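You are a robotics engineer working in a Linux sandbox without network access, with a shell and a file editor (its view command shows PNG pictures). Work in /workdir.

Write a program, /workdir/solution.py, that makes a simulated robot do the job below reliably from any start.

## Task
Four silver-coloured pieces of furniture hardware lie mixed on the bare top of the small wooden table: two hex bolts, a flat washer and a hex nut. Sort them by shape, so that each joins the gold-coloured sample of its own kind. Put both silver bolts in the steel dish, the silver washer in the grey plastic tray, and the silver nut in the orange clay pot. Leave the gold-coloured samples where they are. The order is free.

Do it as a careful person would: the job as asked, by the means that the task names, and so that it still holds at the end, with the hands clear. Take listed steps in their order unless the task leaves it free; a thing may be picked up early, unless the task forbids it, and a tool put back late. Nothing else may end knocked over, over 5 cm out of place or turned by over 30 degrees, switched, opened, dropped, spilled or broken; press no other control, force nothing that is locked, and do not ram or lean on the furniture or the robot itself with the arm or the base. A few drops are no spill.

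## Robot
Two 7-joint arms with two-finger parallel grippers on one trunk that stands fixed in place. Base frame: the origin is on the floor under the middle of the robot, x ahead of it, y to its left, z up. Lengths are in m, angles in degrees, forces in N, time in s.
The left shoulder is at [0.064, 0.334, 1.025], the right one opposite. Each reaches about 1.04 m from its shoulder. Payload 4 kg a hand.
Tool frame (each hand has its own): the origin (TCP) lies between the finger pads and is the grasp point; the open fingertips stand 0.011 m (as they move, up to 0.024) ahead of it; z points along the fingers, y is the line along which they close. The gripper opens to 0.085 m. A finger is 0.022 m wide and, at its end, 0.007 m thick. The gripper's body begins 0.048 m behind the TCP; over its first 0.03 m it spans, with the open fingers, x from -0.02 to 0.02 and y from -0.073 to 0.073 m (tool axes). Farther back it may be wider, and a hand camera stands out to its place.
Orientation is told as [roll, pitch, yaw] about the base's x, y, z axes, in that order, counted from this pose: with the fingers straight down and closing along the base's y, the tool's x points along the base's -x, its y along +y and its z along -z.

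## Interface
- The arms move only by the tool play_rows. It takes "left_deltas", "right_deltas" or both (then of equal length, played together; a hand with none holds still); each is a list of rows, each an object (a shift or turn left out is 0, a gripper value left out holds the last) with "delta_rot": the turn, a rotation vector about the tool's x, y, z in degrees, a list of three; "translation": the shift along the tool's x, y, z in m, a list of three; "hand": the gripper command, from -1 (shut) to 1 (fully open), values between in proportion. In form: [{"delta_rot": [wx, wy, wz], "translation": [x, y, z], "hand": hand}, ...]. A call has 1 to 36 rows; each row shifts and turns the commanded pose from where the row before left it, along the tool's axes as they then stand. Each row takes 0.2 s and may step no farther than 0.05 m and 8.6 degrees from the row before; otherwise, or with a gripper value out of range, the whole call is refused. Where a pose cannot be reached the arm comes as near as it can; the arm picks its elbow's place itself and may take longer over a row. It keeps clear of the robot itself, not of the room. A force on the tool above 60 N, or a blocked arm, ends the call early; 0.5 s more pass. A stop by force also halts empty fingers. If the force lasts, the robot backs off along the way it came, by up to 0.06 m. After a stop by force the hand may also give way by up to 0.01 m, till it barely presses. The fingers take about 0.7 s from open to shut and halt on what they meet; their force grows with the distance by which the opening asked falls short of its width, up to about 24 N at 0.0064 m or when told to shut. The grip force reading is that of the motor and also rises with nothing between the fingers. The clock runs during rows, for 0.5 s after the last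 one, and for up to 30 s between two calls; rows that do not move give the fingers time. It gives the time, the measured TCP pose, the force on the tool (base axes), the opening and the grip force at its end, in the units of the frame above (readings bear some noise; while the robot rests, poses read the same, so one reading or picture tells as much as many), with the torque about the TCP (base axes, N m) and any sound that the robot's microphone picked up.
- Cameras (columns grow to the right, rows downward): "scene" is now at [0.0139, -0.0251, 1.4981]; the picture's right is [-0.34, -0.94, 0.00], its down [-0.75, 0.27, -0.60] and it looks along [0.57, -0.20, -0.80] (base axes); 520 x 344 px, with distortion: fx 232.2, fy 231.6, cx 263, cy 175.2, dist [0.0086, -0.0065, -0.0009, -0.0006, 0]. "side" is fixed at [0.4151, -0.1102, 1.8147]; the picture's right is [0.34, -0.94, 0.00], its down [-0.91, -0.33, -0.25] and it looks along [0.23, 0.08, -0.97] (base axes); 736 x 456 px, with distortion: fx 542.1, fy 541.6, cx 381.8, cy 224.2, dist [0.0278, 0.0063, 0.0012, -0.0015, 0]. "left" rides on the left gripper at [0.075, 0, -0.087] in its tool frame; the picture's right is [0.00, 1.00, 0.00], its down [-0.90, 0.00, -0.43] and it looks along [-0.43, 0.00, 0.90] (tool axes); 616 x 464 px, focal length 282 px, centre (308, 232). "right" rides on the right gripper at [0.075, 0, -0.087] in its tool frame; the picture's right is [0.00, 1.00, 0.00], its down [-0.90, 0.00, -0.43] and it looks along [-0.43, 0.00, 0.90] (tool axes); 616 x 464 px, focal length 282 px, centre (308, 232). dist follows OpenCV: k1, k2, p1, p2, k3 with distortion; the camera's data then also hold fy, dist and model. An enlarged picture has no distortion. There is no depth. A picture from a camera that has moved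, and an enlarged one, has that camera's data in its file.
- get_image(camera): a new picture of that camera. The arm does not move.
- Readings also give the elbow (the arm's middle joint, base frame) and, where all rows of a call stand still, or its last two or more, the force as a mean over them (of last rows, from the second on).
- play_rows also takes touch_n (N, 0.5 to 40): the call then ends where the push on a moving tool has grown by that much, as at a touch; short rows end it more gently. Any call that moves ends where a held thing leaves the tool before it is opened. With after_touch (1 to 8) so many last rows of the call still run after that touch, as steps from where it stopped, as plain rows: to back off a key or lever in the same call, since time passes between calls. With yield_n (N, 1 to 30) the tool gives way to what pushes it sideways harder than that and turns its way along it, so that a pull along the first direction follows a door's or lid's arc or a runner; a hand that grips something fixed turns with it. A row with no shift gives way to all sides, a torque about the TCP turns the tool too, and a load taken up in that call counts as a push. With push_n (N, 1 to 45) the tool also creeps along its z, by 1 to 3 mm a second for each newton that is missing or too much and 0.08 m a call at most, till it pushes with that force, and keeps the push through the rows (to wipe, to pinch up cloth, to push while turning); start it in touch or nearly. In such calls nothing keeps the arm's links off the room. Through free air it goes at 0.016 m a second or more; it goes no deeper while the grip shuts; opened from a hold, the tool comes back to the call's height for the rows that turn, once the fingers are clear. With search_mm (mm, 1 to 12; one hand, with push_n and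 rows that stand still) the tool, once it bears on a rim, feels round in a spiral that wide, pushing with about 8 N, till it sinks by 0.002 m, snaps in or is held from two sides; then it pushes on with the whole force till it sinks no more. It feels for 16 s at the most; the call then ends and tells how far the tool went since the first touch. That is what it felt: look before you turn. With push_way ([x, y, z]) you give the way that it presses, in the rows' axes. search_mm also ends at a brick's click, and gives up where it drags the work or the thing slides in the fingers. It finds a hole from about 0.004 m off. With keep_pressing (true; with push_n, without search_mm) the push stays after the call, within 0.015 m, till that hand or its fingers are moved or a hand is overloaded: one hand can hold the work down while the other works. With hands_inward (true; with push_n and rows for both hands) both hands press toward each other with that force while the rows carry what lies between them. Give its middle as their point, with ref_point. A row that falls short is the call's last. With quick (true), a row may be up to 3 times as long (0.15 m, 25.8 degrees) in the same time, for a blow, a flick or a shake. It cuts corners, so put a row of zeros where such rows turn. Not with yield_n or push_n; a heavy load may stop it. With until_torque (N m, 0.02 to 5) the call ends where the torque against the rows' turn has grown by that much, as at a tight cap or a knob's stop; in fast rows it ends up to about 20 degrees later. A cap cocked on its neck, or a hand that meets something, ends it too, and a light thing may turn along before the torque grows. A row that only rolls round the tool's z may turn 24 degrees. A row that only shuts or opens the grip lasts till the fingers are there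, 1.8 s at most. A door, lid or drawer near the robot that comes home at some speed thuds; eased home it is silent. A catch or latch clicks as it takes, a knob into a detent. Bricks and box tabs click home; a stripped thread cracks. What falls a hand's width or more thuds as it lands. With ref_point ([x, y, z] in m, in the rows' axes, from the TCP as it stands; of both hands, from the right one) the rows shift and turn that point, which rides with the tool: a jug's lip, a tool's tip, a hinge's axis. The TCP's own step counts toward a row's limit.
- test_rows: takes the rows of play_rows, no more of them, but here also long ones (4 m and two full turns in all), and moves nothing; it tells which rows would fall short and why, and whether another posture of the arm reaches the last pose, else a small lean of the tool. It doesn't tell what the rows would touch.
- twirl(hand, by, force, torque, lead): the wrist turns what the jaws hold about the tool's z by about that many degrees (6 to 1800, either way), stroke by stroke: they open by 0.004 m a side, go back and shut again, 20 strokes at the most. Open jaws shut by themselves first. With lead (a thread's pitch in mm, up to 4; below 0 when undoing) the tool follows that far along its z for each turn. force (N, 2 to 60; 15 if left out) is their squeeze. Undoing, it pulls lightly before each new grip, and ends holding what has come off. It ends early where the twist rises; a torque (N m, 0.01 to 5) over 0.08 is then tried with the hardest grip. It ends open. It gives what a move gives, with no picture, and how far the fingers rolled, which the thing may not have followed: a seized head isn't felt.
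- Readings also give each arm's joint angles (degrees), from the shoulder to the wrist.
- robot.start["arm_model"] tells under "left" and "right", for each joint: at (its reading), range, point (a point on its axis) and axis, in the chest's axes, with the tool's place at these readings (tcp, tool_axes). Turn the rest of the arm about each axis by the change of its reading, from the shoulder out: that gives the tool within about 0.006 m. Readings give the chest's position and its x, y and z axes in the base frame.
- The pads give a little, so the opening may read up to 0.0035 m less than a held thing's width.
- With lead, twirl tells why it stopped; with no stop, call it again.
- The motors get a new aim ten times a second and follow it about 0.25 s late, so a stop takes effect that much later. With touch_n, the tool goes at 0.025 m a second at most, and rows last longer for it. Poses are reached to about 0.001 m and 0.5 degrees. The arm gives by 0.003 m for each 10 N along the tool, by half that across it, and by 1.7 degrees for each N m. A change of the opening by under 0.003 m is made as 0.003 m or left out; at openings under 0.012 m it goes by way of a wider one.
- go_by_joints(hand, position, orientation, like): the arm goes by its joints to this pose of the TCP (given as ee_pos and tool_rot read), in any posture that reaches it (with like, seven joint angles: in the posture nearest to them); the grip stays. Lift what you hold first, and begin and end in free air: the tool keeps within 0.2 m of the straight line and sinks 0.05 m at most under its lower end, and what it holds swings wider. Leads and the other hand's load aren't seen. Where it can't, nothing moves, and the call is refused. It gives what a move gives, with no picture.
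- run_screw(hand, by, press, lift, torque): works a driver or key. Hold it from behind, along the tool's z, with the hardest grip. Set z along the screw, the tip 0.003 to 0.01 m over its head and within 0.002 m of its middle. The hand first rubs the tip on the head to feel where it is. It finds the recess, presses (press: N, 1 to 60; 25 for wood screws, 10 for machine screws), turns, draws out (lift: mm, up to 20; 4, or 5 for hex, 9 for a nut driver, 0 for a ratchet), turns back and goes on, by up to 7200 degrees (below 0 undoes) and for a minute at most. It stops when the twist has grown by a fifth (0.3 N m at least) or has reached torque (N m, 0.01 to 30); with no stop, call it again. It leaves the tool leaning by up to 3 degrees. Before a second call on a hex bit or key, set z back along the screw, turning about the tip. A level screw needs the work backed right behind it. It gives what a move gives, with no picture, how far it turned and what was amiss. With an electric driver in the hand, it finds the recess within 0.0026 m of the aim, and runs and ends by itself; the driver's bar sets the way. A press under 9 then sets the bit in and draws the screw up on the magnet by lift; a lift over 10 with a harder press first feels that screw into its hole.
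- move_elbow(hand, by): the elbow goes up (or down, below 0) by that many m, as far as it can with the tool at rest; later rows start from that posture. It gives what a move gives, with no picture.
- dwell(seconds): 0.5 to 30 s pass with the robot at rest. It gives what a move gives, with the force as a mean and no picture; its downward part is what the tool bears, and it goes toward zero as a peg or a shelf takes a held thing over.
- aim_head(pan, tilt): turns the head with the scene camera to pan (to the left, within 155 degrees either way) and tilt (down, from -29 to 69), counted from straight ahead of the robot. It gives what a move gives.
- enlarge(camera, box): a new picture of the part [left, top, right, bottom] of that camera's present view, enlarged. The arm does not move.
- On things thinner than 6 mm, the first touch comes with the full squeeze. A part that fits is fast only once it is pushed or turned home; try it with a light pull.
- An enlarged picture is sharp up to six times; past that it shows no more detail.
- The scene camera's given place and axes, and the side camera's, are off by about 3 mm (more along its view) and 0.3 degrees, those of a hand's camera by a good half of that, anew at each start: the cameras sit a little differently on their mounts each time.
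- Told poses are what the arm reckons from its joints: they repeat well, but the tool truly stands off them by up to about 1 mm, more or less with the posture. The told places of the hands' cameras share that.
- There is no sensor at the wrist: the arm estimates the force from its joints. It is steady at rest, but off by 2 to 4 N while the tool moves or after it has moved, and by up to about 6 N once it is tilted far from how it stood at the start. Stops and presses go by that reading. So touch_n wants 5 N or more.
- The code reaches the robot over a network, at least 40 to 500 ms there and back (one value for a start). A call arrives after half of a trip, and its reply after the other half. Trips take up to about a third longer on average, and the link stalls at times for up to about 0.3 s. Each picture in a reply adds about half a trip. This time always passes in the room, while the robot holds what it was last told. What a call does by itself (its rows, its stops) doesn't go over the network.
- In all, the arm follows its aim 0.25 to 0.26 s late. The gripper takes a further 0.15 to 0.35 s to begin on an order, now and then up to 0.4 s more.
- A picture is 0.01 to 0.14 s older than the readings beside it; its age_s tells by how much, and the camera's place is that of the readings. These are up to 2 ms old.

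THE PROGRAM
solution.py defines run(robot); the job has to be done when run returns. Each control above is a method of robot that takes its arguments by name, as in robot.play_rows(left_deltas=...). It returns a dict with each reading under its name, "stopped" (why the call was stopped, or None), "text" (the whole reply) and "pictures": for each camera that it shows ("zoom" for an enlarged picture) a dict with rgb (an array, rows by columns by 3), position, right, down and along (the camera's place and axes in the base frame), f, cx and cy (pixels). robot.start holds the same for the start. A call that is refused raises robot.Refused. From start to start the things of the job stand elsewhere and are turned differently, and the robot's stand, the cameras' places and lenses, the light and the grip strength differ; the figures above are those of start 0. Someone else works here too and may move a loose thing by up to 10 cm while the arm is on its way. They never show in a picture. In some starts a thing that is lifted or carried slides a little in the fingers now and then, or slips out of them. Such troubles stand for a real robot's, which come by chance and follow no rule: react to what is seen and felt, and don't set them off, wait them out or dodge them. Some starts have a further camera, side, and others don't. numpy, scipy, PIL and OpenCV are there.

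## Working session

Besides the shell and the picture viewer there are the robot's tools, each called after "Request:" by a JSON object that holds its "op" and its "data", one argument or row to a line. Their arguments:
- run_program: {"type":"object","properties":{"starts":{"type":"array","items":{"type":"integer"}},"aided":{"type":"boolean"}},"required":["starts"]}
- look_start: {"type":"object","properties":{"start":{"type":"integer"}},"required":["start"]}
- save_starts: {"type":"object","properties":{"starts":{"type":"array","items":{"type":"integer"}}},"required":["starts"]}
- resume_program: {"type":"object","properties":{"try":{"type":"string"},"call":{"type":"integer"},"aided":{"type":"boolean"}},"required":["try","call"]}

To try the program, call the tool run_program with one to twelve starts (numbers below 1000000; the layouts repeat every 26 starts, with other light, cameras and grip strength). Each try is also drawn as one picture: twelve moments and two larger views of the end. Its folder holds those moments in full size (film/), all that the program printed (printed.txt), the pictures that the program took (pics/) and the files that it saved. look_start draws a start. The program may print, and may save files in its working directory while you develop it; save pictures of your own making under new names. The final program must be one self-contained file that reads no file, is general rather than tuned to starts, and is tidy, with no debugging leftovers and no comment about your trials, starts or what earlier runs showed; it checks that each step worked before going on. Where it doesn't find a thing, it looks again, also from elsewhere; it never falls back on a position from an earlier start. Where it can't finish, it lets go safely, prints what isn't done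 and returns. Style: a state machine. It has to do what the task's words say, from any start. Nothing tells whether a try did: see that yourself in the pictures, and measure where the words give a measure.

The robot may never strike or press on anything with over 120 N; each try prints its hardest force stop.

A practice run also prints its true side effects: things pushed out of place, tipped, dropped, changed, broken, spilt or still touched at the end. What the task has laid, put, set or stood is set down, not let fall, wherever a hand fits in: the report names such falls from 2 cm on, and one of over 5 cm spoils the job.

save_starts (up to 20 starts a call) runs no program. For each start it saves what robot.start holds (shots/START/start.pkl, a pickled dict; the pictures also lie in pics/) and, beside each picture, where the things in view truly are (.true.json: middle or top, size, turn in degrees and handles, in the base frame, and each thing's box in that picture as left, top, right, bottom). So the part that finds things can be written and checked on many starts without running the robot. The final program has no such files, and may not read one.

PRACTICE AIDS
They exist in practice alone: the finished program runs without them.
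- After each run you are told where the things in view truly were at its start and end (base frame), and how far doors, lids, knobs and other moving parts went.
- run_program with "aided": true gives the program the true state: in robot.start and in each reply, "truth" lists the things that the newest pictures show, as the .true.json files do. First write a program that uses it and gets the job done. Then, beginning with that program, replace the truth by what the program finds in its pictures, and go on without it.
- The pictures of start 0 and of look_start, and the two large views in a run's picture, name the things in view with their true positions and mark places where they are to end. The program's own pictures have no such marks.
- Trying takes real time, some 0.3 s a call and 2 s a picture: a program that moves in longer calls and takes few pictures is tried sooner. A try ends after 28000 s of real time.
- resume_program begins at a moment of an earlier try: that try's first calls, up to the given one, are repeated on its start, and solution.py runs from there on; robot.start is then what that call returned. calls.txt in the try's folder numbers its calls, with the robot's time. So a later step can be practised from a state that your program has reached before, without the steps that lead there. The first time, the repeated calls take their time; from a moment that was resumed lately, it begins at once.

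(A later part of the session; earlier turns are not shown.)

```bash
cd /workdir && cat src/c_motion.py src/d_plan.py
```

```text
# ----------------------------------------------------------------------------------------
# Moving
# ----------------------------------------------------------------------------------------

def between(poses, step=0.02, angle=7 * DEG):
    """A chain of poses cut into rows; the first pose is left out."""
    rows = []
    for a, b in zip(poses, poses[1:]):
        count = max(norm(b[:3] - a[:3]) / step,
                    (norm(b[3:5] - a[3:5]) + abs(b[5] - a[5])) / angle, 1)
        rows.extend(np.linspace(a, b, int(np.ceil(count)) + 1)[1:])
    return np.array(rows)


class Arm:
    """One arm: its kinematics, its newest readings and the pose it was last told."""
    WRIST_REACH = 0.729
    HAND_LENGTH = 0.3095 + TIP
    MAX_TWIST = 150 * DEG
    LINK_RADIUS = 0.05
    ROOM_GAP = 0.010

    def __init__(self, robot, side):
        self.robot, self.side = robot, side
        model = robot.start["arm_model"][side]
        origin = np.array(robot.start["chest position"])
        chest = np.array(robot.start["chest axes"])
        self.zero = np.radians(model["at"])
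        self.limits = np.radians(model["range"])
        self.pivots = np.array(model["point"]) @ chest + origin
        self.axes = np.array(model["axis"]) @ chest
        self.axes /= norm(self.axes)[:, None]
        self.zero_tool = Rotation.from_matrix((model["tool_axes"] @ chest).T).as_matrix()
        self.zero_tip = model["tcp"] @ chest + origin + TIP * self.zero_tool[:, 2]
        self.shoulder = np.append(self.pivots[0, :2], self.pivots[1, 2])
        self.note(robot.start)
        self.pose = self.measured

    def note(self, reply):
        axes = Rotation.from_euler("xyz", reply[f"{self.side}_tool_rot"], degrees=True)
        axes = axes.as_matrix() @ FINGERS_DOWN
        self.measured = self.pose_from(reply[f"{self.side}_ee_pos"] + TIP * axes[:, 2], axes)
        self.joints = np.radians(reply[f"{self.side}_joint angles"])
        self.opening = reply[f"{self.side}_opening"]

    def heading(self, places):
        return bearing(places[..., :2] - self.shoulder[:2])

    def outward(self, poses):
        """The tilt that points the fingers away from the shoulder."""
        heading = self.heading(poses)
        return np.stack([np.sin(heading), -np.cos(heading)], -1)

    def twist(self, poses):
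        """Spin away from the middle of the wrist's range, where the camera is outermost."""
        return poses[..., 5] - self.heading(poses) + np.pi

    def pose_from(self, places, axes):
        hinge = np.cross(-UP, axes[..., 2])
        sine = np.maximum(norm(hinge), 1e-9)
        tilt = hinge * (np.arctan2(sine, -axes[..., 2, 2]) / sine)[..., None]
        level = Rotation.from_rotvec(-tilt).as_matrix() @ axes @ FINGERS_DOWN
        middle = self.heading(places) - np.pi
        tilt[..., 2] = middle + wrap(bearing(level[..., 0]) - middle)
        return np.concatenate([places, tilt], -1)

    def overreach(self, poses):
        wrist = poses[..., :3] - self.HAND_LENGTH * attitude(poses)[..., 2]
        return norm(wrist - self.shoulder) - self.WRIST_REACH

    def within_reach(self, poses):
        """The same places, with the fingers tilted outward as far as the reach needs."""
        poses = np.array(poses, float)
        for _ in range(8):
            lack = np.clip(self.overreach(poses) / self.HAND_LENGTH, 0, 0.25)
            poses[..., 3:5] += self.outward(poses) * lack[..., None]
        return poses

    def leaned_clear(self, poses, world, shape):
        """The same places, with the hand leaning toward the shoulder as far as it must to
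        reach them and to keep off the fixtures."""
        poses = self.within_reach(poses)
        shape = thinned(shape)
        tight = np.arange(len(poses))
        for _ in range(20):
            tight = tight[world.gap(carried(poses[tight], shape)).min(-1) < self.ROOM_GAP]
            if not len(tight):
                break
            poses[tight, 3:5] += 1.5 * DEG * self.outward(poses[tight])
        return poses

    def forward(self, joints):
        """Tip, tool axes, and each joint's pivot and axis."""
        rotation, shift, pivots, axes = np.eye(3), np.zeros(3), [], []
        steps = Rotation.from_rotvec(self.axes * (joints - self.zero)[:, None]).as_matrix()
        for pivot, axis, step in zip(self.pivots, self.axes, steps):
            pivots.append(rotation @ pivot + shift)
            axes.append(rotation @ axis)
            shift = shift + rotation @ (pivot - step @ pivot)
            rotation = rotation @ step
        return (rotation @ self.zero_tip + shift, rotation @ self.zero_tool,
                np.array(pivots), np.array(axes))

    def inverse(self, joints, pose):
        """The posture that reaches a near pose with the least joint motion, or None."""
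        wanted = attitude(pose)
        for _ in range(12):
            tip, tool, pivots, axes = self.forward(joints)
            error = np.append(pose[:3] - tip, Rotation.from_matrix(wanted @ tool.T).as_rotvec())
            if np.abs(error).max() < 3e-4:
                return joints
            jacobian = np.hstack([np.cross(axes, tip - pivots), axes])
            joints = joints + jacobian @ np.linalg.solve(
                jacobian.T @ jacobian + 1e-4 * np.eye(6), error)
        return None

    def links(self, joints):
        """Points along the middle of the arm, from the shoulder to the hand's barrel."""
        tip, tool, pivots, _ = self.forward(joints)
        chain = [pivots[1], pivots[3], pivots[5], tip - 0.2 * tool[:, 2]]
        return np.vstack([np.linspace(a, b, count, endpoint=False)
                          for a, b, count in zip(chain, chain[1:], (10, 8, 4))])

    def can_follow(self, poses, world, shape):
        """Whether hand and arm stay clear of the room and of the joints' limits."""
        gaps = world.gap(carried(np.vstack([self.pose, poses]), thinned(shape))).min(-1)
        if gaps.min() < min(self.ROOM_GAP - 0.003, gaps[0] - 0.002):
            return False
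        joints, links = self.joints, [self.links(self.joints)]
        for pose in poses:
            before, joints = joints, self.inverse(joints, pose)
            if joints is None or np.abs(joints - before).max() > 25 * DEG:
                return False
            if np.minimum(joints - self.limits[:, 0], self.limits[:, 1] - joints).min() < 5 * DEG:
                return False
            links.append(self.links(joints))
        gaps = world.gap(np.array(links)).min(-1) - self.LINK_RADIUS
        return gaps.min() >= min(self.ROOM_GAP, gaps[0] - 0.002)

    def play(self, poses, opening=None, **options):
        """Go through poses, a row each. Gives None on arrival, else why it fell short."""
        for first in range(0, len(poses), 36):
            stopped = self.play_call(poses[first:first + 36], opening, options)
            if stopped:
                return stopped
        for lag in (0.0015, 0.003, 0.003):
            if norm(self.measured[:3] - self.pose[:3]) > lag:
                self.play_call([self.pose], None, {})
        if norm(self.measured[:3] - self.pose[:3]) > 0.006:
            self.pose = self.measured
            return "the hand ended off its aim"
        return None

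    def play_call(self, poses, opening, options):
        chain = np.vstack([self.pose, poses])
        axes = attitude(chain)
        tcp = chain[:, :3] - TIP * axes[:, :, 2]
        hand = {} if opening is None else {"hand": 2 * float(opening) / FULL_OPENING - 1}
        rows = [{"translation": (shift @ a).tolist(),
                 "delta_rot": Rotation.from_matrix(a.T @ b).as_rotvec(degrees=True).tolist(),
                 **hand}
                for shift, a, b in zip(np.diff(tcp, axis=0), axes, axes[1:])]
        reply = self.robot.play_rows(**{f"{self.side}_deltas": rows}, **options)
        self.note(reply)
        stopped, reached = reply["stopped"], self.nearest(chain)
        self.measured[5] = reached[5] + wrap(self.measured[5] - reached[5])
        if not stopped:
            self.pose = chain[-1]
        else:
            self.pose = reached if "row's line" in stopped else self.measured
        return stopped

    def nearest(self, chain):
        """The pose along a chain that is most like the measured one."""
        fine = np.vstack([chain[0], between(chain, 0.0003, DEG)])
        return fine[np.argmin(norm(wrap(fine - self.measured) * [1, 1, 1, 0.02, 0.02, 0.02]))]

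    def set_opening(self, opening):
        if abs(self.opening - opening) > 0.002:
            self.play([self.pose], opening)

    def lift_elbow(self):
        """Undo the sideways drift of the elbow that long runs of rows leave behind."""
        if abs(self.joints[2]) > 25 * DEG:
            self.note(self.robot.move_elbow(hand=self.side, by=0.2))

    def facing(self, heading, rest):
        """A posture: the first joint turned to a heading, the others as given in degrees."""
        return np.append(heading * np.sign(self.axes[0, 2]), np.radians(rest))

    def spheres(self):
        """The room that the arm takes up now, as rounded boxes."""
        hand = carried(self.pose, np.outer((-0.05, -0.11, -0.17), UP))
        return ([(point, point, self.LINK_RADIUS) for point in self.links(self.joints)]
                + [(point, point, 0.09) for point in hand])

    def swing_gap(self, joints, world):
        """Least distance from the room while the joints turn evenly to a posture."""
        gaps = []
        for posture in np.linspace(self.joints, joints, 16)[1:]:
            tip, tool, _, _ = self.forward(posture)
            gaps.append(world.gap(hand_points(self.opening) @ tool.T + tip).min())
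            gaps.append(world.gap(self.links(posture)).min() - self.LINK_RADIUS)
        return min(gaps)

    def swing(self, joints):
        tip, tool, _, _ = self.forward(joints)
        angles = Rotation.from_matrix(tool @ FINGERS_DOWN).as_euler("xyz", degrees=True)
        reply = self.robot.go_by_joints(
            hand=self.side, position=(tip - TIP * tool[:, 2]).tolist(),
            orientation=angles.tolist(), like=np.degrees(joints).tolist())
        self.note(reply)
        self.pose = self.measured
        if reply["stopped"] or np.abs(self.joints - joints).max() > 45 * DEG:
            raise Setback(f"the {self.side} arm did not reach its posture")
        self.pose = self.pose_from(tip, tool)


def routes(world, start, goal, avoid):
    """Chains of poses from start to goal, the shortest and least exposed first."""
    spots = list(world.table + lattice((-0.2, -0.25), (0.2, 0.25), 0.05).reshape(-1, 2))
    fronts = [np.array([world.table[0] - 0.2, np.clip(end[1], *world.table[1] + [-0.27, 0.15])])
              for end in (start, goal)]
    found = []
    for vias in [[], fronts, *([spot] for spot in spots)]:
        places = np.array([start[:2], *vias, goal[:2]])
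        way = np.cumsum([0, *(norm(np.diff(places, axis=0)) + 1e-4)])
        chain = start + np.outer(way / way[-1], goal - start)
        chain[:, :2] = places
        track = np.stack([np.interp(np.linspace(0, way[-1], 40), way, c) for c in places.T], 1)
        exposed = [vessel.outside(track) < 0.025 for vessel in avoid]
        if avoid:
            exposed.append(world.off_table(track) > -0.04)
        cost = way[-1] * (1 + 5 * np.sum(exposed) / len(track)) + 0.02 * len(vias)
        found.append((cost, chain))
        if len(vias) == 1:
            turn_at_via = [np.append(chain[1, :3], end[3:]) for end in (start, goal)]
            found.append((cost + 0.05, np.array([start, *turn_at_via, goal])))
    return [chain for _, chain in sorted(found, key=lambda pair: pair[0])]


def plan_travel(arm, world, goal, shape, clearance, avoid=(), tries=40):
    """Rows that go up, over the things and to a goal (or just over it), or None."""
    relief = world.relief()
    for chain in routes(world, arm.pose, goal, avoid)[:tries]:
        poses = np.vstack([arm.pose, between(chain)])
        needed = poses[:, 2] + clearance + relief.rise(
            carried(arm.leaned_clear(poses, world, shape), shape), 0.014)
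        rows = np.arange(len(poses))
        ramped = (needed - 0.015 * np.abs(rows - rows[:, None])).max(1)
        poses[:, 2] = np.maximum(poses[:, 2], ramped)
        climb = between([arm.pose, poses[0]], 0.015)
        poses = arm.leaned_clear(np.vstack([climb, poses]), world, shape)
        poses = between(np.vstack([arm.pose, poses]), 0.035, 8.4 * DEG)
        if arm.can_follow(poses, world, shape):
            return poses
    return None


def plan_visit(arm, world, goal, shape, hover, avoid=()):
    """Rows to a place over a goal from which the hand can go straight down to it, or None."""
    above = arm.leaned_clear([raised(goal, hover)], world, shape)[0]
    rows = plan_travel(arm, world, above, shape, 0.015, avoid)
    if rows is None:
        return None
    down = arm.leaned_clear(between([rows[-1], goal]), world, shape)
    return rows if arm.can_follow(np.vstack([rows, down]), world, shape) else None


def viewpoints(arm, world, target, distance, part=None):
    """Poses that show a point in the free part of the hand camera's view. The steepest come
    first, and those from which no vessel hides the part."""
    sight = np.array([-np.sin(13 * DEG), 0, np.cos(13 * DEG)])
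    heading = arm.heading(target)
    grid = combinations(np.arange(-90, 91, 30), np.arange(-30, 31, 10), np.arange(-10, 61, 5))
    axes = tool_axes(grid * DEG + [heading - np.pi, 0, 0])
    rays = axes @ sight
    poses = arm.pose_from(target - distance * rays - axes @ CAMERA_PLACE, axes)
    wrist = np.array([[0, 0, -0.25], [0, 0, -arm.HAND_LENGTH]])
    fit = ((arm.overreach(poses) < 0) & (poses[:, 2] > TOP + 0.05)
           & (world.gap(carried(poses, wrist)).min(-1) > arm.LINK_RADIUS + 0.03))
    poses, rays = poses[fit], rays[fit]
    cost = np.arccos(-rays[:, 2].clip(-1, 1)) + 0.15 * np.abs(arm.twist(poses))
    if part and min(vessel.outside(part.xy) for vessel in world.vessels.values()) < 0.1:
        eyes, index = np.unique(np.round((target - distance * rays) / 0.025) * 0.025,
                                axis=0, return_inverse=True)
        cost -= 2 * np.array([share_in_sight(eye, world, part) for eye in eyes])[index.ravel()]
    shape = hand_points(FULL_OPENING)
    return (pose for pose in poses[np.argsort(cost)]
            if world.gap(carried(pose, shape)).min() > 0.03)
# ----------------------------------------------------------------------------------------
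# Choosing grips and set-downs
# ----------------------------------------------------------------------------------------

@dataclass
class Grip:
    """How a part is taken: the pose, the opening before the grip, and the width between.
    A leaning hand can `sink` further once its fingers are SNUG round the part."""
    SNUG = 0.007

    part: Thing
    pose: np.ndarray
    angles: np.ndarray
    opening: float
    width: float
    sink: float
    cost: float

    def in_hand(self, points):
        return (points - self.pose[:3] + self.sink * UP) @ attitude(self.pose)

    def release(self):
        return min(self.width + (0.005 if self.part.kind == "nut" else 0.007), FULL_OPENING)

    def loaded_hand(self):
        return np.vstack([hand_points(self.release()), self.in_hand(self.part.surface())])


@dataclass
class Style:
    """A family of grips. The part turns by `skew` as the fingers shut on it."""
    yaws: tuple
    leans: tuple
    pitches: np.ndarray
    width: float
    opening: float
    contact_height: float
    fingertip_height: float
    along: float = 0.0
    skew: float = 0.0
    cost: float = 0.0


def grip_styles(part):
    """The ways to take a part, the plainest first."""
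    pitches = np.arange(-55, 56, 5)
    styles = []
    for play, cost in ((0.016, 0.0), (0.009, 0.7)):
        if part.kind == "washer":
            width = 2 * RADIUS["washer"]
            styles.append(Style(range(0, 360, 10), (0,), np.arange(-30, 31, 2), width,
                                width + play, 0.003, 0.0005, cost=cost))
        elif part.kind == "nut":
            styles += [Style(range(0, 360, 60), (-6, 0, 6), pitches, NUT_FLATS,
                             NUT_FLATS + play + abs(skew) / 5000, 0.010, 0.003,
                             skew=skew * DEG, cost=cost + abs(skew) / 6) for skew in (0, -15, 15)]
        else:
            styles.append(Style((90, 270), (-5, 0, 5), pitches, part.length,
                                part.length + play + 0.004, BOLT_AXIS, 0.002, cost=cost + 1.5))
            styles += [Style((0, 180), (-12, -6, 0, 6, 12), pitches, 2 * SHANK_RADIUS,
                             0.016 + play + abs(skew) / 2500, BOLT_AXIS, 0.002,
                             part.length / 2 - 0.024, skew * DEG, cost + abs(skew) / 7)
                       for skew in (0, -10, 10, -20, 20, -30, 30, -45, 45)]
    return sorted(styles, key=lambda style: style.cost)


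def pad_middle(pitch, depth):
    """Level offset from the tip of the middle of a pitched pad, so high over its low corner."""
    slope = np.maximum(np.abs(np.tan(pitch)), 1e-6)
    corner = PAD_HALF * np.cos(pitch)
    span = np.minimum(2 * PAD_HALF / np.cos(pitch), depth * (slope + 1 / slope))
    return np.sign(pitch) * (corner + depth * slope - span / 2)


def grips_in_style(arm, world, relief, part, style):
    """The grips of one style that are in reach and touch nothing else."""
    held = replace(part, yaw=part.yaw + style.skew)
    angles = combinations(style.yaws, style.leans, style.pitches) * DEG + [held.yaw, 0, 0]
    yaw, lean, pitch = angles.T
    axes = tool_axes(angles)
    ahead = np.stack([np.cos(yaw), np.sin(yaw), 0 * yaw], 1)
    places = (part.place(np.array([style.along, 0, style.fingertip_height]))
              - ahead * pad_middle(pitch, style.contact_height - style.fingertip_height)[:, None])
    lowest = [(axes[:, 2] @ finger_points(opening).T).min(1)
              for opening in (style.opening, style.width + Grip.SNUG, style.width)]
    places[:, 2] -= np.min(lowest, axis=0)
    sinks = np.min(lowest[1:], axis=0) - np.min(lowest, axis=0)
    poses = arm.pose_from(places, axes)
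    cost = (style.cost + (40 if part.kind == "washer" else 4) * pitch ** 2 + 40 * lean ** 2
            + 0.15 * arm.twist(poses) ** 2)

    shape = hand_points(style.opening)
    fit = np.flatnonzero((arm.overreach(poses) < 0) & (np.abs(arm.twist(poses)) < arm.MAX_TWIST))
    if not len(fit):
        return []
    points = carried(poses[fit], shape)
    room = sum(relief.rise(points, margin) < 0 for margin in (0.002, 0.004, 0.007, 0.014))
    gap = world.gap(carried(poses[fit], thinned(shape))).min(-1)
    cost[fit] += np.array([np.inf, 3, 1.2, 0.4, 0])[room]
    cost[fit] += np.where(gap > arm.ROOM_GAP, 120 * np.maximum(0.022 - gap, 0), np.inf)
    return [Grip(held, poses[i], angles[i], style.opening, style.width, sinks[i], cost[i])
            for i in fit if np.isfinite(cost[i])]


def possible_grips(arm, world, relief, part):
    grips = []
    for style in grip_styles(part):
        if len(grips) > 20 and grips[20].cost < style.cost:
            break
        grips += grips_in_style(arm, world, relief, part, style)
        grips.sort(key=lambda grip: grip.cost)
    return grips


def set_downs(arm, world, relief, grip):
    """Lowest poses in which the hand can let a part go in its vessel: (cost, pose) pairs."""
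    vessel = world.vessels[VESSEL_FOR[grip.part.kind]]
    half_height = HEIGHT[grip.part.kind] / 2
    span, step, margin, off_centre = {"pot": ((0.008, 0.008), 0.002, 0.001, 300),
                                      "dish": ((0.030, 0.030), 0.003, 0.002, 20),
                                      "tray": ((0.060, 0.020), 0.010, 0.008, 5)}[vessel.kind]
    offsets = lattice(-np.array(span), span, step).reshape(-1, 2)
    offsets = offsets[norm(offsets) <= max(span)]
    spots = vessel.place(np.column_stack([offsets, np.full(len(offsets), FLOOR[vessel.kind])]))
    spot_cost = off_centre * norm(offsets)
    if vessel.kind == "tray":
        for other in vessel.contents:
            spot_cost += 100 * np.maximum(0.055 - norm(spots[:, :2] - other.xy), 0)

    lined_up = vessel.kind == "dish" and vessel.contents
    first = vessel.contents[0].yaw if lined_up else arm.heading(vessel.xy)
    angles = [(yaw, *tilt) for yaw in first + np.arange(0, 360, 15) * DEG
              for tilt in {tuple(grip.angles[1:]), (0, 0)}]
    middle = grip.in_hand(grip.part.middle())
    part = grip.in_hand(grip.part.surface())
    shape = grip.loaded_hand()
    inside = np.tile(np.append(vessel.xy, TOP + 0.55 * HEIGHT[vessel.kind]), (len(angles), 1))
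    poses = arm.leaned_clear(arm.pose_from(inside, tool_axes(angles)), world, shape)
    poses = poses[np.abs(arm.twist(poses)) < arm.MAX_TWIST]

    low_parts = np.vstack([finger_points(grip.release()), part]) - middle
    choices = []
    for axes in attitude(poses):
        fall = relief.rise(low_parts @ axes.T + spots[:, None], margin) - half_height
        cost = spot_cost + fall_cost(fall)
        if vessel.kind != "pot":
            heading = bearing(axes @ attitude(grip.pose).T @ turn(grip.part.yaw)[:, 0])
            lying = replace(grip.part, yaw=heading).surface() - grip.part.place(np.zeros(3))
            cost += 300 * relief.rise(lying + spots[:, None], margin)
        choices.append((np.argmin(cost), cost.min() - fall_cost(fall[np.argmin(cost)])))
    best, cost = map(np.array, zip(*choices))
    spare = 0.006 if grip.part.kind == "washer" else 0.001  # it may tip between the pads
    for _ in range(3):
        poses[:, :3] = spots[best] - attitude(poses) @ middle
        lift = relief.rise(carried(poses, shape), margin) + spare
        poses[:, 2] += lift
        poses = arm.leaned_clear(poses, world, shape)
    return sorted(zip(cost + fall_cost(lift - half_height - spare), poses), key=lambda pair: pair[0])


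def fall_cost(fall):
    return 0.6 * (fall / 0.01) ** 2


def ranked_grips(arm, world, part):
    """Grips in the order of their own cost plus that of the best set-down they allow."""
    relief = world.relief(without=part)
    prices, ranked = {}, []
    for grip in possible_grips(arm, world, relief, part):
        side = round((grip.angles[0] - grip.part.yaw) / DEG) if part.kind == "bolt" else 0
        hold = (side, *np.round(grip.angles[1:] / (5 * DEG)))
        if hold not in prices and len(prices) < (40 if part.kind == "nut" else 10):
            options = set_downs(arm, world, relief, grip)
            prices[hold] = options[0][0] if options else np.inf
        total = grip.cost + prices.get(hold, 20)
        if np.isfinite(total):
            ranked.append((total, grip))
    return [grip for _, grip in sorted(ranked, key=lambda pair: pair[0])]
```

```bash
cd /workdir && cat src/e_machine.py dev.txt build.py; sed -n 58,78p src/b_vision.py
```

```text
# ----------------------------------------------------------------------------------------
# The state machine
# ----------------------------------------------------------------------------------------

class Sorter:
    """Each state is a method that returns the next state, or None at the end.

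    orient -> make_room -> survey -> choose -> [study] -> inspect -> approach -> take
    -> carry -> lower -> let_go -> confirm -> choose ... -> survey -> finish.
    A Setback in any state leads to recover.
    """
    # Where to look for things: offsets from the middle of the table, and distance.
    OVERVIEWS = [((0, 0), 0.55), ((-0.12, 0.12), 0.40), ((-0.12, -0.15), 0.40),
                 ((0.10, -0.15), 0.35), ((0.10, 0.12), 0.35), ((0, 0.22), 0.25),
                 ((0, -0.25), 0.25), ((0.17, 0.2), 0.22)]
    GRIP_RANGE = {"bolt": (0.005, 0.056), "washer": (0.030, 0.044), "nut": (0.009, 0.031)}
    TOUCH = 7
    HOVER = 0.035
    MOST_SETBACKS = 14

    def __init__(self, robot):
        self.robot = robot
        self.arm, self.idle = Arm(robot, "right"), Arm(robot, "left")
        self.world = self.camera_error = None
        self.looks = {}
        self.sorted = Counter()
        self.failures = []
        self.setbacks = 0
        self.part = self.grip = self.set_down = None
        self.ready = self.holding = False

    def run(self):
        state = self.orient
        while state:
            try:
                state = state()
            except (Setback, self.robot.Refused) as trouble:
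                print(f"{state.__name__}: {trouble}")
                self.setbacks += 1
                state = self.recover if self.setbacks < self.MOST_SETBACKS + 3 else None
        missing = WANTED - self.sorted
        for kind, count in missing.items():
            print(f"Not done: {count} {kind} not seen in the {VESSEL_FOR[kind]}.")
        if not missing:
            print("Done: all four parts were seen in their vessels.")

    # States

    def orient(self):
        """Find the table, and with it the fixtures round it, before an arm moves."""
        hands = {arm.side: hand_clouds(arm.pose, arm.opening) for arm in (self.arm, self.idle)}
        views = [View(picture, hands.get(camera, ()))
                 for camera, picture in self.robot.start["pictures"].items()]
        table = find_table(views)
        for pan in (0, 35, -35):
            if table is None:
                self.robot.aim_head(pan=pan, tilt=45)
                views.append(View(self.robot.get_image(camera="scene")["pictures"]["scene"]))
                table = find_table(views)
        if table is None:
            print("The table is not to be seen.")
            return None
        self.world = World(table)
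        self.camera_error = mounting_error(View(self.robot.start["pictures"]["right"]),
                                           self.arm.pose, self.arm.opening)
        return self.make_room

    def make_room(self):
        """Fold the idle arm over its own shoulder and bring the other to mid-range."""
        idle, arm, world = self.idle, self.arm, self.world
        roll = np.clip(np.degrees(idle.joints[6]), -160, 160)
        world.other_arm = arm.spheres()
        folds = [idle.facing(idle.heading(idle.pose) + by * DEG, [-30, swivel, 85, 0, 110, roll])
                 for by in (0, -15, 15, -30) for swivel in (0, -20, 20)]
        idle.swing(max(folds, key=lambda fold: min(idle.swing_gap(fold, world), 0.04)))
        aside = [idle.facing(heading * DEG, [-20, 0, 70, 0, 110, roll]) for heading in (70, 45)]
        aside = [posture for posture in aside if idle.swing_gap(posture, world) > 0.04]
        if aside:
            idle.swing(aside[0])
        world.other_arm = idle.spheres()
        arm.swing(arm.facing(np.clip(arm.heading(arm.pose), 10 * DEG, 40 * DEG),
                             [5, 0, 85, 0, 85, 0]))
        self.ready = True
        return self.survey

    def survey(self):
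        """Look over the table, from more and more places while anything is missing.
        A part that left the fingers and is not on the table is looked for in its vessel."""
        world = self.world
        for offset, distance in self.OVERVIEWS:
            if not self.go_to_see(at_height(world.table + offset, 0), distance):
                continue
            view = self.snap()
            if not world.vessels:
                table = find_table([view])
                if table is not None and norm(table - world.table) < 0.04:
                    world.table = table
            self.take_in(view)
            missing = WANTED - self.sorted - Counter(part.kind for part in world.parts)
            if len(world.vessels) == len(VESSEL_FOR) and not missing:
                break
        if len(world.vessels) < len(VESSEL_FOR):
            raise Setback("a vessel is not to be seen")
        if self.grip and missing[self.grip.part.kind]:
            self.part, self.grip = self.grip.part, None
            return self.confirm
        return self.choose if world.parts else self.finish

    def choose(self):
        """Pick the part that has given the least trouble, and of those the nearest."""
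        if not self.world.parts:
            return self.survey
        self.part = min(self.world.parts, key=lambda part: (
            self.failures_at(part), norm(part.xy - self.arm.shoulder[:2])))
        return self.inspect if VESSEL_FOR[self.part.kind] in self.looks else self.study

    def study(self):
        """Look into the part's vessel before anything is put there."""
        vessel = self.home()
        look = self.looks[vessel.kind] = self.look_into(vessel)
        vessel.contents = find_sample(look.view, vessel)
        return self.choose

    def inspect(self):
        """Look closely at what the part is and how it lies."""
        world, part = self.world, self.part
        if not self.go_to_see(part.middle(), 0.21, part):
            raise Setback(f"there is no way to look at the {part.kind}")
        wide = self.snap()
        self.take_in(wide)
        seen = nearest_to(part, find_parts(self.close_up(wide, part), world), 0.03)
        world.forget(part)
        if seen is None:
            raise Setback(f"no {part.kind} is where one was seen")
        world.forget(seen)
        world.parts.append(seen)
        self.part = seen
        return self.approach if VESSEL_FOR[seen.kind] in self.looks else self.study

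    def approach(self):
        """Go to just over the best grip that the arm can reach."""
        for grip in ranked_grips(self.arm, self.world, self.part)[:25]:
            rows = plan_visit(self.arm, self.world, grip.pose, hand_points(grip.opening),
                              self.HOVER)
            if rows is not None:
                self.grip = grip
                self.move(rows, grip.opening)
                return self.take
        raise Setback(f"there is no way to grip the {self.part.kind}")

    def take(self):
        """See that the part is still there, go down, and shut the fingers on it."""
        arm, grip, part = self.arm, self.grip, self.part
        view = self.snap()
        if seen_gone(view, part):
            self.world.forget(part)
            self.take_in(view)
            raise Setback(f"the {part.kind} is not where it was")
        self.descend(grip.pose, hand_points(grip.opening), 0.003)
        if grip.sink > 0.0015:
            arm.set_opening(grip.width + Grip.SNUG)
            self.descend(raised(arm.pose, -grip.sink), hand_points(grip.width), grip.sink)
        if part.kind == "washer":
            self.feel_for_table()
        arm.set_opening(0.0)
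        self.holding = True
        self.check_hold(f"the fingers missed the {part.kind}")
        self.world.forget(part)
        grip.width = arm.opening
        return self.carry

    def carry(self):
        """Carry the part, low and round the other vessels, to just over its set-down."""
        arm, world, grip = self.arm, self.world, self.grip
        vessel = world.vessels[VESSEL_FOR[grip.part.kind]]
        others = [other for other in world.vessels.values() if other is not vessel]
        for _, pose in set_downs(arm, world, world.relief(), grip)[:20]:
            rows = plan_visit(arm, world, pose, grip.loaded_hand(), 0.01, others)
            if rows is not None:
                self.set_down = pose
                self.move(rows)
                return self.lower
        raise Setback(f"there is no way to the {vessel.kind}")

    def lower(self):
        """See that the vessel is still there, and lower the part into it."""
        self.check_vessel()
        self.descend(self.set_down, self.grip.loaded_hand(), 0.012)
        self.check_vessel()
        return self.let_go

    def let_go(self):
        self.release()
        return self.confirm

    def confirm(self):
        """See that the part has joined its sample."""
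        kind, vessel = self.part.kind, self.home()
        look = self.look_into(vessel)
        newcomer = find_newcomer(self.looks[vessel.kind], look, kind)
        if newcomer is None:
            raise Setback(f"the {kind} is not to be seen in the {vessel.kind}")
        self.looks[vessel.kind] = look
        vessel.contents.append(newcomer)
        self.sorted[kind] += 1
        self.grip = None
        print(f"A {kind} is in the {vessel.kind}.")
        return self.choose

    def recover(self):
        """Get clear and begin again from what is seen and felt now."""
        if not self.ready:
            return self.make_room
        if self.part:
            self.failures.append(self.part.xy)
        if not self.holding:
            self.arm.set_opening(max(self.arm.opening, 0.013))
        self.rise()
        given_up = self.setbacks >= self.MOST_SETBACKS
        if self.holding:
            again = self.good_hold() and self.failures_at(self.part) % 3 and not given_up
            return self.carry if again else self.put_back
        return self.finish if given_up else self.survey

    def put_back(self):
        """Lay the part down again where it was taken."""
        rows = plan_visit(self.arm, self.world, self.grip.pose, self.grip.loaded_hand(), 0.02)
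        if rows is None:
            raise Setback(f"there is no way to put the {self.part.kind} back")
        self.move(rows)
        self.descend(self.grip.pose, self.grip.loaded_hand(), 0.015)
        self.release()
        return self.recover

    def finish(self):
        """Leave the hand high and clear."""
        if self.arm.pose[2] < TOP + 0.15:
            self.go_to_see(at_height(self.world.table, 0), 0.5)
        return None

    # Moves that the states share

    def hand_shape(self):
        return self.grip.loaded_hand() if self.holding else hand_points(self.arm.opening)

    def move(self, rows, opening=None):
        stopped = self.arm.play(rows, opening)
        self.check_hold()
        if stopped:
            raise Setback(stopped)

    def descend(self, pose, shape, slack):
        """Go down to a pose, feeling the way. A touch within `slack` of it counts as there."""
        rows = self.arm.leaned_clear(between([self.arm.pose, pose], 0.004), self.world, shape)
        stopped = self.arm.play(rows, touch_n=self.TOUCH)
        self.check_hold()
        short = self.arm.pose[2] - pose[2]
        if stopped and short > slack:
            raise Setback(f"the hand met something {short * 1000:.0f} mm early")
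        if stopped:
            self.move([raised(self.arm.pose, 0.003)])

    def feel_for_table(self):
        """Bring the fingertips to a hair over the top, where they can take a flat part."""
        arm = self.arm
        if not arm.play(between([arm.pose, raised(arm.pose, -0.008)], 0.001), touch_n=6):
            raise Setback("the fingers did not feel the table")
        growth = fingertip_reach(self.grip.width) - fingertip_reach(arm.opening)
        self.move([raised(arm.pose, arm.measured[2] - arm.pose[2] + growth + 0.0002)])

    def release(self):
        self.holding = False
        self.arm.play([self.arm.pose] * 3, self.grip.release())
        if self.arm.opening < self.grip.width + 0.002:
            self.arm.play([self.arm.pose] * 4, self.grip.release() + 0.003)
        self.rise()

    def rise(self):
        """Go straight up until the hand is over all that stands near it."""
        arm, shape = self.arm, self.hand_shape()
        lift = self.world.relief().rise(carried(arm.pose, shape), 0.03) + 0.03
        if lift > 0.002:
            rows = between([arm.pose, raised(arm.pose, lift)], 0.01)
            self.move(arm.leaned_clear(rows, self.world, shape))

    def go_to(self, poses):
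        """Travel, with the fingers opening wide, to the first of these poses that the arm
        can get to."""
        self.arm.lift_elbow()
        for pose in poses:
            rows = plan_travel(self.arm, self.world, pose, hand_points(FULL_OPENING), 0.04, tries=8)
            if rows is not None:
                self.move(rows, FULL_OPENING)
                return True
        return False

    def go_to_see(self, point, distance, part=None):
        """Go where the camera shows a point; after trouble with a part, to another such place."""
        poses = viewpoints(self.arm, self.world, point, distance, part)
        poses = list(itertools.islice(poses, 24))
        skip = 5 * self.failures_at(part) if part else 0
        return self.go_to(poses[skip:] + poses[:skip])

    # Checks that the states share

    def home(self):
        return self.world.vessels[VESSEL_FOR[self.part.kind]]

    def failures_at(self, part):
        return sum(norm(place - part.xy) < 0.03 for place in self.failures)

    def good_hold(self):
        least, most = self.GRIP_RANGE[self.part.kind]
        return least < self.arm.opening < most

    def check_hold(self, message=None):
        if self.holding and not self.good_hold():
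            self.holding = self.arm.opening > 0.0015
            raise Setback(message or f"the {self.part.kind} has slipped")

    def check_vessel(self):
        view = self.snap()
        if seen_gone(view, self.home()):
            self.take_in(view)
            raise Setback(f"the {self.home().kind} is not where it was")

    def view_of(self, picture):
        hidden = hand_clouds(self.arm.measured, self.arm.opening)
        if self.holding:
            hidden.append(carried(self.arm.measured, self.grip.in_hand(self.grip.part.surface())))
        shift = attitude(self.arm.measured) @ self.camera_error
        return View(picture, hidden, shift).balanced(self.world)

    def snap(self):
        return self.view_of(self.robot.get_image(camera="right")["pictures"]["right"])

    def close_up(self, wide, thing):
        """An enlarged view of a thing and the wood round it."""
        pixels = wide.project(thing.place(ring(RADIUS[thing.kind] + 0.03, HEIGHT[thing.kind] / 2)))
        size = wide.size * min((np.ptp(pixels, axis=0) / wide.size).max(), 1)
        corner = np.clip((pixels.min(0) + pixels.max(0) - size) / 2, 0, wide.size - size)
        box = [int(value) for value in (*corner, *(corner + size))]
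        return self.view_of(self.robot.enlarge(camera="right", box=box)["pictures"]["zoom"])

    def take_in(self, view):
        """Bring the world up to date with a view: things that are new, moved or gone."""
        world = self.world
        for vessel in find_vessels(view, world):
            known = world.vessels.setdefault(vessel.kind, vessel)
            if norm(known.xy - vessel.xy) > 0.015:
                known.move_to(vessel)
        seen = find_parts(view, world)
        kept = [part for part in world.parts
                if nearest_to(part, seen, 0.015) or share_in_sight(view.eye, world, part) < 1
                or np.isnan(view.grey(surroundings(part), 0.01)).any()]
        kept = [part for part in kept if world.is_bare(part.xy)]
        world.parts = kept + [part for part in seen if not nearest_to(part, kept, 0.025)]

    def look_into(self, vessel):
        """A close look at a vessel, from the same pose as last time if it hasn't moved."""
        last = self.looks.get(vessel.kind)
        unmoved = last and norm(last.vessel.xy - vessel.xy) < 0.015
        if not (unmoved and self.go_to([last.pose]) or self.go_to_see(vessel.middle(), 0.25)):
            raise Setback(f"there is no way to look into the {vessel.kind}")
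        wide = self.snap()
        self.take_in(wide)
        view = self.close_up(wide, vessel)
        seen = fit(view, vessel, 0.012, 4 * DEG if vessel.kind == "tray" else 0.0)
        if seen is None:
            raise Setback(f"the {vessel.kind} is not where it was")
        vessel.move_to(seen)
        return Look(self.arm.pose, view, seen)


def nearest_to(thing, others, within):
    near = [other for other in others if norm(other.xy - thing.xy) < within]
    return min(near, key=lambda other: norm(other.xy - thing.xy), default=None)


def run(robot):
    Sorter(robot).run()


# ---- development trace (not part of the final program)
import pickle, time
_LOG = []
def _fmt(t): return "%s(%.4f,%.4f,%.0f%s)" % (t.kind, *t.xy, t.yaw / DEG % 360, ",L%.0f" % (t.length * 1000) if t.kind == "bolt" else "")
def _wrap_state(name):
    inner = getattr(Sorter, name)
    def outer(self):
        self._state = name; t0 = time.process_time()
        try:
            return inner(self)
        finally:
            a = self.arm
            extra = ""
            if name == "survey": extra = "table %s " % self.world.table + " ".join(map(_fmt, [*self.world.vessels.values(), *self.world.parts]))
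            if name in ("inspect", "choose") and self.part: extra = _fmt(self.part) + " of %d" % len(self.world.parts)
            if name in ("study", "confirm"):
                v = self.world.vessels[VESSEL_FOR[self.part.kind]]; extra = " ".join(map(_fmt, [v, *v.contents]))
            if name == "approach" and self.grip: extra = "angles %s skew %.0f cost %.1f sink %.4f" % (np.round(self.grip.angles / DEG), (self.grip.part.yaw - self.part.yaw) / DEG, self.grip.cost, self.grip.sink)
            if name == "make_room": extra = "%s %s" % (np.degrees(self.idle.joints).round(), np.degrees(a.joints).round())
            _T.write("%s t%.0f cpu%.1f p%d tip %s tilt %.0f j3 %.0f op %.4f %s\n" % (name, _LAST.get("t", 0), time.process_time() - t0, len(_LOG), a.measured[:3].round(4), norm(a.pose[3:5]) / DEG, a.joints[2] / DEG, a.opening, extra))
    outer.__name__ = name
    setattr(Sorter, name, outer)
for _n in "orient make_room survey study inspect approach take carry lower let_go confirm recover put_back finish".split():
    _wrap_state(_n)
_LAST = {}
_note = Arm.note
def _note2(self, reply):
    _LAST["t"] = reply["t"]
    if reply.get("stopped"): _T.write("   stop: %s F %s\n" % (reply["stopped"][:90], np.round(reply[self.side + "_ft_force"], 1)))
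    if "sound" in reply["text"] or "heard" in reply["text"]: _T.write("   " + " ".join(l for l in reply["text"].split("\n") if "sound" in l or "heard" in l)[:200] + "\n")
    _note(self, reply)
Arm.note = _note2
_view_of = Sorter.view_of
def _view_of2(self, picture):
    import copy
    hidden = hand_clouds(self.arm.measured, self.arm.opening)
    if self.holding: hidden.append(carried(self.arm.measured, self.grip.in_hand(self.grip.part.surface())))
    d = lambda t: dict(kind=t.kind, xy=t.xy.copy(), yaw=t.yaw, length=t.length, base=t.base)
    _LOG.append(dict(state=self._state, picture={**picture, "position": picture["position"] + attitude(self.arm.measured) @ self.camera_error, "rgb": cv2.imencode(".png", picture["rgb"])[1]}, hidden=hidden, table=self.world.table, pose=self.arm.measured.copy(), opening=self.arm.opening,
                     vessels=[d(v) for v in self.world.vessels.values()], parts=[d(v) for v in self.world.parts], part=self.part and d(self.part)))
    return _view_of(self, picture)
Sorter.view_of = _view_of2
def run(robot):
    global _T
    _T = open("trace.txt", "w")
    try:
        Sorter(robot).run()
    finally:
        _T.close()
        pickle.dump(_LOG, open("log.pkl", "wb"))
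import sys
parts=[open(f'/workdir/src/{n}.py').read().strip('\n') for n in ('a_geometry','b_vision','c_motion','d_plan','e_machine')]
s='\n\n\n'.join(parts)+'\n'
if 'dev' in sys.argv: s+=open('/workdir/dev.txt').read()
open('/workdir/solution.py','w').write(s); compile(s,'solution.py','exec'); print(len(s.splitlines()),'lines')
        bare = np.isfinite(tones[..., 0]) & open_table(self.eye, world, places, 0)
        if bare.sum() < 10:
            raise Setback("a picture shows none of the table")
        typical = np.median(tones[bare], axis=0)
        self.wood, self.wood_corner = typical, places[0, 0]
        for _ in range(4):
            alike = bare & (np.abs(tones - self.wood)[..., :2] < (0.11, 0.07)).all(-1)
            weight = cv2.erode(np.float32(alike), disc(1))[..., None]
            sums = cv2.GaussianBlur(np.dstack([np.nan_to_num(tones - typical) * weight, weight]),
                                    (0, 0), 0.025 / self.WOOD_STEP)
            self.wood = typical + sums[..., :3] / (sums[..., 3:] + 0.002)
        return self

    def tint(self, places, height):
        """The tones, less those of the wood nearby."""
        cells = (places - self.wood_corner)[..., ::-1] / self.WOOD_STEP
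        wood = read_off(self.wood, cells, borderMode=cv2.BORDER_REPLICATE)
        return self.sample(places, height) - wood

    def grey(self, places, height):
        """0 for wood, gold and clay, 1 for steel and grey plastic."""
```

```bash
cd /workdir && OMP_NUM_THREADS=1 python3 build.py dev && ls runs && nproc
```

```text
1585 lines
003_start0
004_start0
005_start16
006_start0
007_start16
007_start7
2
```

Request:
{"op": "run_program", "data": {
  "starts": [19,20,3,4,1,16]
}}

```text
start 19: the program ran to its end; ended at 406 s after 201 calls; force stops 0; side effects: none; picture: runs/008_start19/film.png
truly, at the start (base frame, m): hex bolt middle [0.543, 0.357, 0.81], turned 76.0 degrees; steel parts dish middle [0.469, 0.22, 0.816], turned -90.0 degrees; hex bolt middle [0.267, 0.131, 0.808], turned -51.0 degrees; flat washer middle [0.457, 0.127, 0.801], turned -92.0 degrees; mini paint tray middle [0.499, 0.01, 0.817], turned -90.0 degrees; hex nut middle [0.43, -0.082, 0.806], turned 108.0 degrees; clay pot middle [0.469, 0.36, 0.839], turned -90.0 degrees; flat washer middle [0.539, 0.01, 0.804], turned -90.0 degrees; hex bolt middle [0.469, 0.22, 0.814], turned -90.0 degrees; hex nut middle [0.469, 0.36, 0.811], turned -90.0 degrees; gas alarm test key middle [0.712, 0.17, 1.23], slid to -0.0 (shut 0.0, open 0.004)
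truly, at the end (base frame, m): hex bolt middle [0.543, 0.357, 0.81], turned 76.0 degrees; steel parts dish middle [0.469, 0.22, 0.816], turned -90.0 degrees; hex bolt middle [0.456, 0.226, 0.812], turned 92.0 degrees; flat washer middle [0.481, 0.016, 0.804], turned -91.0 degrees; mini paint tray middle [0.499, 0.01, 0.817], turned -90.0 degrees; hex nut middle [0.473, 0.356, 0.824], turned 118.0 degrees; clay pot middle [0.471, 0.359, 0.839], turned -91.0 degrees; gas alarm test key middle [0.712, 0.17, 1.23], slid to -0.0 (shut 0.0, open 0.004); hex bolt middle [0.47, 0.22, 0.814], turned -89.0 degrees; flat washer middle [0.539, 0.01, 0.804], turned -90.0 degrees
truly, parts that move: gas alarm test key slides from 0 (shut) to 4 (open) mm: -0 at the start, -0 to -0 on the way, -0 at the end
carry: the nut has slipped
confirm: the nut is not to be seen in the pot
A nut is in the pot.
A bolt is in the dish.
carry: the washer has slipped
recover: the washer has slipped
approach: there is no way to grip the bolt
approach: there is no way to grip the bolt
A washer is in the tray.
approach: there is no way to grip the bolt
approach: there is no way to grip the bolt
approach: there is no way to grip the bolt
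approach: there is no way to grip the bolt
approach: there is no way to grip the bolt
approach: there is no way to grip the bolt
approach: there is no way to grip the bolt
approach: there is no way to grip the bolt
Not done: 1 bolt not seen in the dish.

start 20: the program ran to its end; ended at 185 s after 88 calls; force stops 0; side effects: none; picture: runs/008_start20/film.png
truly, at the start (base frame, m): hex bolt middle [0.647, 0.195, 0.81], turned -122.0 degrees; steel parts dish middle [0.683, -0.03, 0.816], turned -90.0 degrees; hex bolt middle [0.568, -0.158, 0.808], turned 155.0 degrees; flat washer middle [0.594, 0.127, 0.801], turned 133.0 degrees; mini paint tray middle [0.713, -0.24, 0.817], turned -90.0 degrees; hex nut middle [0.576, -0.036, 0.806], turned -92.0 degrees; clay pot middle [0.683, 0.11, 0.839], turned -90.0 degrees; hex nut middle [0.683, 0.11, 0.811], turned -90.0 degrees; hex bolt middle [0.683, -0.03, 0.814], turned -90.0 degrees
truly, at the end (base frame, m): hex bolt middle [0.698, -0.034, 0.813], turned 89.0 degrees; steel parts dish middle [0.683, -0.03, 0.816], turned -90.0 degrees; hex bolt middle [0.666, -0.038, 0.812], turned -75.0 degrees; flat washer middle [0.692, -0.241, 0.804], turned -34.0 degrees; mini paint tray middle [0.713, -0.24, 0.817], turned -90.0 degrees; hex nut middle [0.681, 0.1, 0.824], turned -64.0 degrees; clay pot middle [0.683, 0.11, 0.839], turned -90.0 degrees; gas alarm test key middle [0.962, -0.08, 1.23], slid to -0.0 (shut 0.0, open 0.004); hex bolt middle [0.683, -0.03, 0.814], turned -90.0 degrees
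truly, parts that move: gas alarm test key slides from 0 (shut) to 4 (open) mm: -0 at the start, -0 to -0 on the way, -0 at the end
A bolt is in the dish.
A nut is in the pot.
A washer is in the tray.
A bolt is in the dish.
Done: all four parts were seen in their vessels.

start 3: the program ran to its end; ended at 430 s after 216 calls; force stops 0; side effects: none; picture: runs/008_start3/film.png
truly, at the start (base frame, m): hex bolt middle [0.703, 0.003, 0.81], turned -177.0 degrees; steel parts dish middle [0.83, -0.06, 0.816], turned -90.0 degrees; hex bolt middle [0.641, -0.235, 0.808], turned 91.0 degrees; flat washer middle [0.806, -0.155, 0.801], turned 40.0 degrees; mini paint tray middle [0.86, -0.27, 0.817], turned -90.0 degrees; hex nut middle [0.634, -0.108, 0.806], turned 149.0 degrees; clay pot middle [0.83, 0.08, 0.839], turned -90.0 degrees; furnace service switch middle [0.312, 0.315, 0.865], turned to 25.0 degrees (shut -25.0, open 25.0); furnace mode dial middle [0.35, 0.46, 0.86], turned to 0.0 degrees (shut 0.0, open 120.0)
truly, at the end (base frame, m): hex bolt middle [0.815, -0.062, 0.814], turned 89.0 degrees; steel parts dish middle [0.83, -0.06, 0.816], turned -90.0 degrees; hex bolt middle [0.851, -0.055, 0.811], turned 100.0 degrees; flat washer middle [0.839, -0.178, 0.801], turned 50.0 degrees; mini paint tray middle [0.86, -0.27, 0.817], turned -90.0 degrees; hex nut middle [0.821, 0.085, 0.824], turned 164.0 degrees; clay pot middle [0.829, 0.079, 0.839], turned -92.0 degrees; gas alarm test key middle [1.012, -0.08, 1.23], slid to -0.0 (shut 0.0, open 0.004); hex bolt middle [0.831, -0.06, 0.814], turned -88.0 degrees; hex nut middle [0.83, 0.08, 0.811], turned -88.0 degrees
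truly, parts that move: furnace service switch turns from -25 (shut) to 25 (open) degrees: 25 at the start, 25 to 25 on the way, 25 at the end; furnace mode dial turns from 0 (shut) to 120 (open) degrees: 0 at the start, 0 to 0 on the way, 0 at the end; gas alarm test key slides from 0 (shut) to 4 (open) mm: -0 at the start, -0 to -0 on the way, -0 at the end
carry: the bolt has slipped
A nut is in the pot.
A bolt is in the dish.
take: the fingers did not feel the table
A bolt is in the dish.
take: the fingers missed the washer
take: the fingers missed the washer
take: the fingers missed the washer
take: the fingers did not feel the table
take: the fingers missed the washer
approach: there is no way to grip the washer
approach: there is no way to grip the washer
approach: there is no way to grip the washer
approach: there is no way to grip the washer
approach: there is no way to grip the washer
approach: there is no way to grip the washer
approach: there is no way to grip the washer
Not done: 1 washer not seen in the tray.

start 4: the program ran to its end; ended at 263 s after 142 calls; force stops 0; side effects: none; picture: runs/008_start4/film.png
truly, at the start (base frame, m): hex bolt middle [0.587, 0.179, 0.81], turned -68.0 degrees; steel parts dish middle [0.685, -0.03, 0.816], turned -90.0 degrees; hex bolt middle [0.524, -0.036, 0.808], turned -14.0 degrees; flat washer middle [0.587, -0.12, 0.801], turned -81.0 degrees; mini paint tray middle [0.715, -0.24, 0.817], turned -90.0 degrees; hex nut middle [0.522, -0.326, 0.806], turned 54.0 degrees; clay pot middle [0.685, 0.11, 0.839], turned -90.0 degrees; furnace gas cock middle [0.307, 0.82, 1.152], turned to 0.0 degrees (shut 0.0, open -90.0); furnace mode dial middle [0.3, 0.46, 0.86], turned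 to 0.0 degrees (shut 0.0, open 120.0)
truly, at the end (base frame, m): hex bolt middle [0.708, -0.036, 0.813], turned -100.0 degrees; steel parts dish middle [0.685, -0.03, 0.816], turned -90.0 degrees; hex bolt middle [0.671, -0.026, 0.811], turned 91.0 degrees; flat washer middle [0.694, -0.242, 0.804], turned 129.0 degrees; mini paint tray middle [0.715, -0.24, 0.817], turned -90.0 degrees; hex nut middle [0.684, 0.101, 0.824], turned 113.0 degrees; clay pot middle [0.685, 0.11, 0.839], turned -90.0 degrees; gas alarm test key middle [0.962, -0.08, 1.23], slid to -0.0 (shut 0.0, open 0.004); hex bolt middle [0.685, -0.03, 0.814], turned -90.0 degrees
truly, parts that move: furnace gas cock turns from 0 (shut) to -90 (open) degrees: 0 at the start, 0 to 0 on the way, 0 at the end; furnace mode dial turns from 0 (shut) to 120 (open) degrees: 0 at the start, 0 to 0 on the way, 0 at the end; gas alarm test key slides from 0 (shut) to 4 (open) mm: -0 at the start, -0 to -0 on the way, -0 at the end; furnace service switch turns from -25 (shut) to 25 (open) degrees: 25 at the start, 25 to 25 on the way, 25 at the end
A nut is in the pot.
A bolt is in the dish.
take: the fingers did not feel the table
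take: the fingers missed the bolt
carry: the washer has slipped
A bolt is in the dish.
A washer is in the tray.
Done: all four parts were seen in their vessels.

start 1: the program ran to its end; ended at 226 s after 107 calls; force stops 0; side effects: none; picture: runs/008_start1/film.png
truly, at the start (base frame, m): hex bolt middle [0.53, 0.044, 0.81], turned -107.0 degrees; steel parts dish middle [0.78, -0.057, 0.816], turned -90.0 degrees; hex bolt middle [0.764, -0.36, 0.808], turned 179.0 degrees; flat washer middle [0.666, -0.28, 0.801], turned -5.0 degrees; mini paint tray middle [0.81, -0.267, 0.817], turned -90.0 degrees; hex nut middle [0.651, -0.111, 0.806], turned 46.0 degrees; clay pot middle [0.78, 0.083, 0.839], turned -90.0 degrees; furnace service switch middle [0.262, 0.315, 0.865], turned to 25.0 degrees (shut -25.0, open 25.0)
truly, at the end (base frame, m): hex bolt middle [0.755, -0.059, 0.813], turned 93.0 degrees; steel parts dish middle [0.78, -0.057, 0.816], turned -90.0 degrees; hex bolt middle [0.801, -0.053, 0.812], turned 91.0 degrees; flat washer middle [0.79, -0.268, 0.804], turned -130.0 degrees; mini paint tray middle [0.81, -0.267, 0.817], turned -90.0 degrees; hex nut middle [0.782, 0.085, 0.824], turned 42.0 degrees; clay pot middle [0.78, 0.083, 0.839], turned -90.0 degrees; hex bolt middle [0.78, -0.057, 0.814], turned -90.0 degrees
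truly, parts that move: furnace service switch turns from -25 (shut) to 25 (open) degrees: 25 at the start, 25 to 25 on the way, 25 at the end
A bolt is in the dish.
A washer is in the tray.
A nut is in the pot.
A bolt is in the dish.
Done: all four parts were seen in their vessels.

start 16: the program ran to its end; ended at 171 s after 89 calls; force stops 0; side effects: none; picture: runs/008_start16/film.png
truly, at the start (base frame, m): hex bolt middle [0.271, 0.114, 0.81], turned 101.0 degrees; steel parts dish middle [0.53, 0.125, 0.816], turned -90.0 degrees; hex bolt middle [0.359, -0.027, 0.808], turned 15.0 degrees; flat washer middle [0.407, -0.081, 0.801], turned 65.0 degrees; mini paint tray middle [0.56, -0.085, 0.817], turned -90.0 degrees; hex nut middle [0.58, 0.013, 0.806], turned 107.0 degrees; clay pot middle [0.53, 0.265, 0.839], turned -90.0 degrees; flat washer middle [0.6, -0.085, 0.804], turned -90.0 degrees; gas alarm test key middle [0.712, 0.17, 1.23], slid to -0.0 (shut 0.0, open 0.004); hex bolt middle [0.53, 0.125, 0.814], turned -90.0 degrees; hex nut middle [0.53, 0.265, 0.811], turned -90.0 degrees
truly, at the end (base frame, m): hex bolt middle [0.551, 0.125, 0.814], turned 89.0 degrees; steel parts dish middle [0.53, 0.125, 0.816], turned -90.0 degrees; hex bolt middle [0.514, 0.114, 0.812], turned -79.0 degrees; flat washer middle [0.539, -0.088, 0.804], turned -81.0 degrees; mini paint tray middle [0.56, -0.085, 0.817], turned -90.0 degrees; hex nut middle [0.522, 0.264, 0.824], turned 48.0 degrees; clay pot middle [0.527, 0.264, 0.839], turned -91.0 degrees; gas alarm test key middle [0.712, 0.17, 1.23], slid to -0.0 (shut 0.0, open 0.004); hex bolt middle [0.53, 0.125, 0.814], turned -90.0 degrees
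truly, parts that move: gas alarm test key slides from 0 (shut) to 4 (open) mm: -0 at the start, -0 to -0 on the way, -0 at the end
A bolt is in the dish.
A washer is in the tray.
A bolt is in the dish.
A nut is in the pot.
Done: all four parts were seen in their vessels.
```

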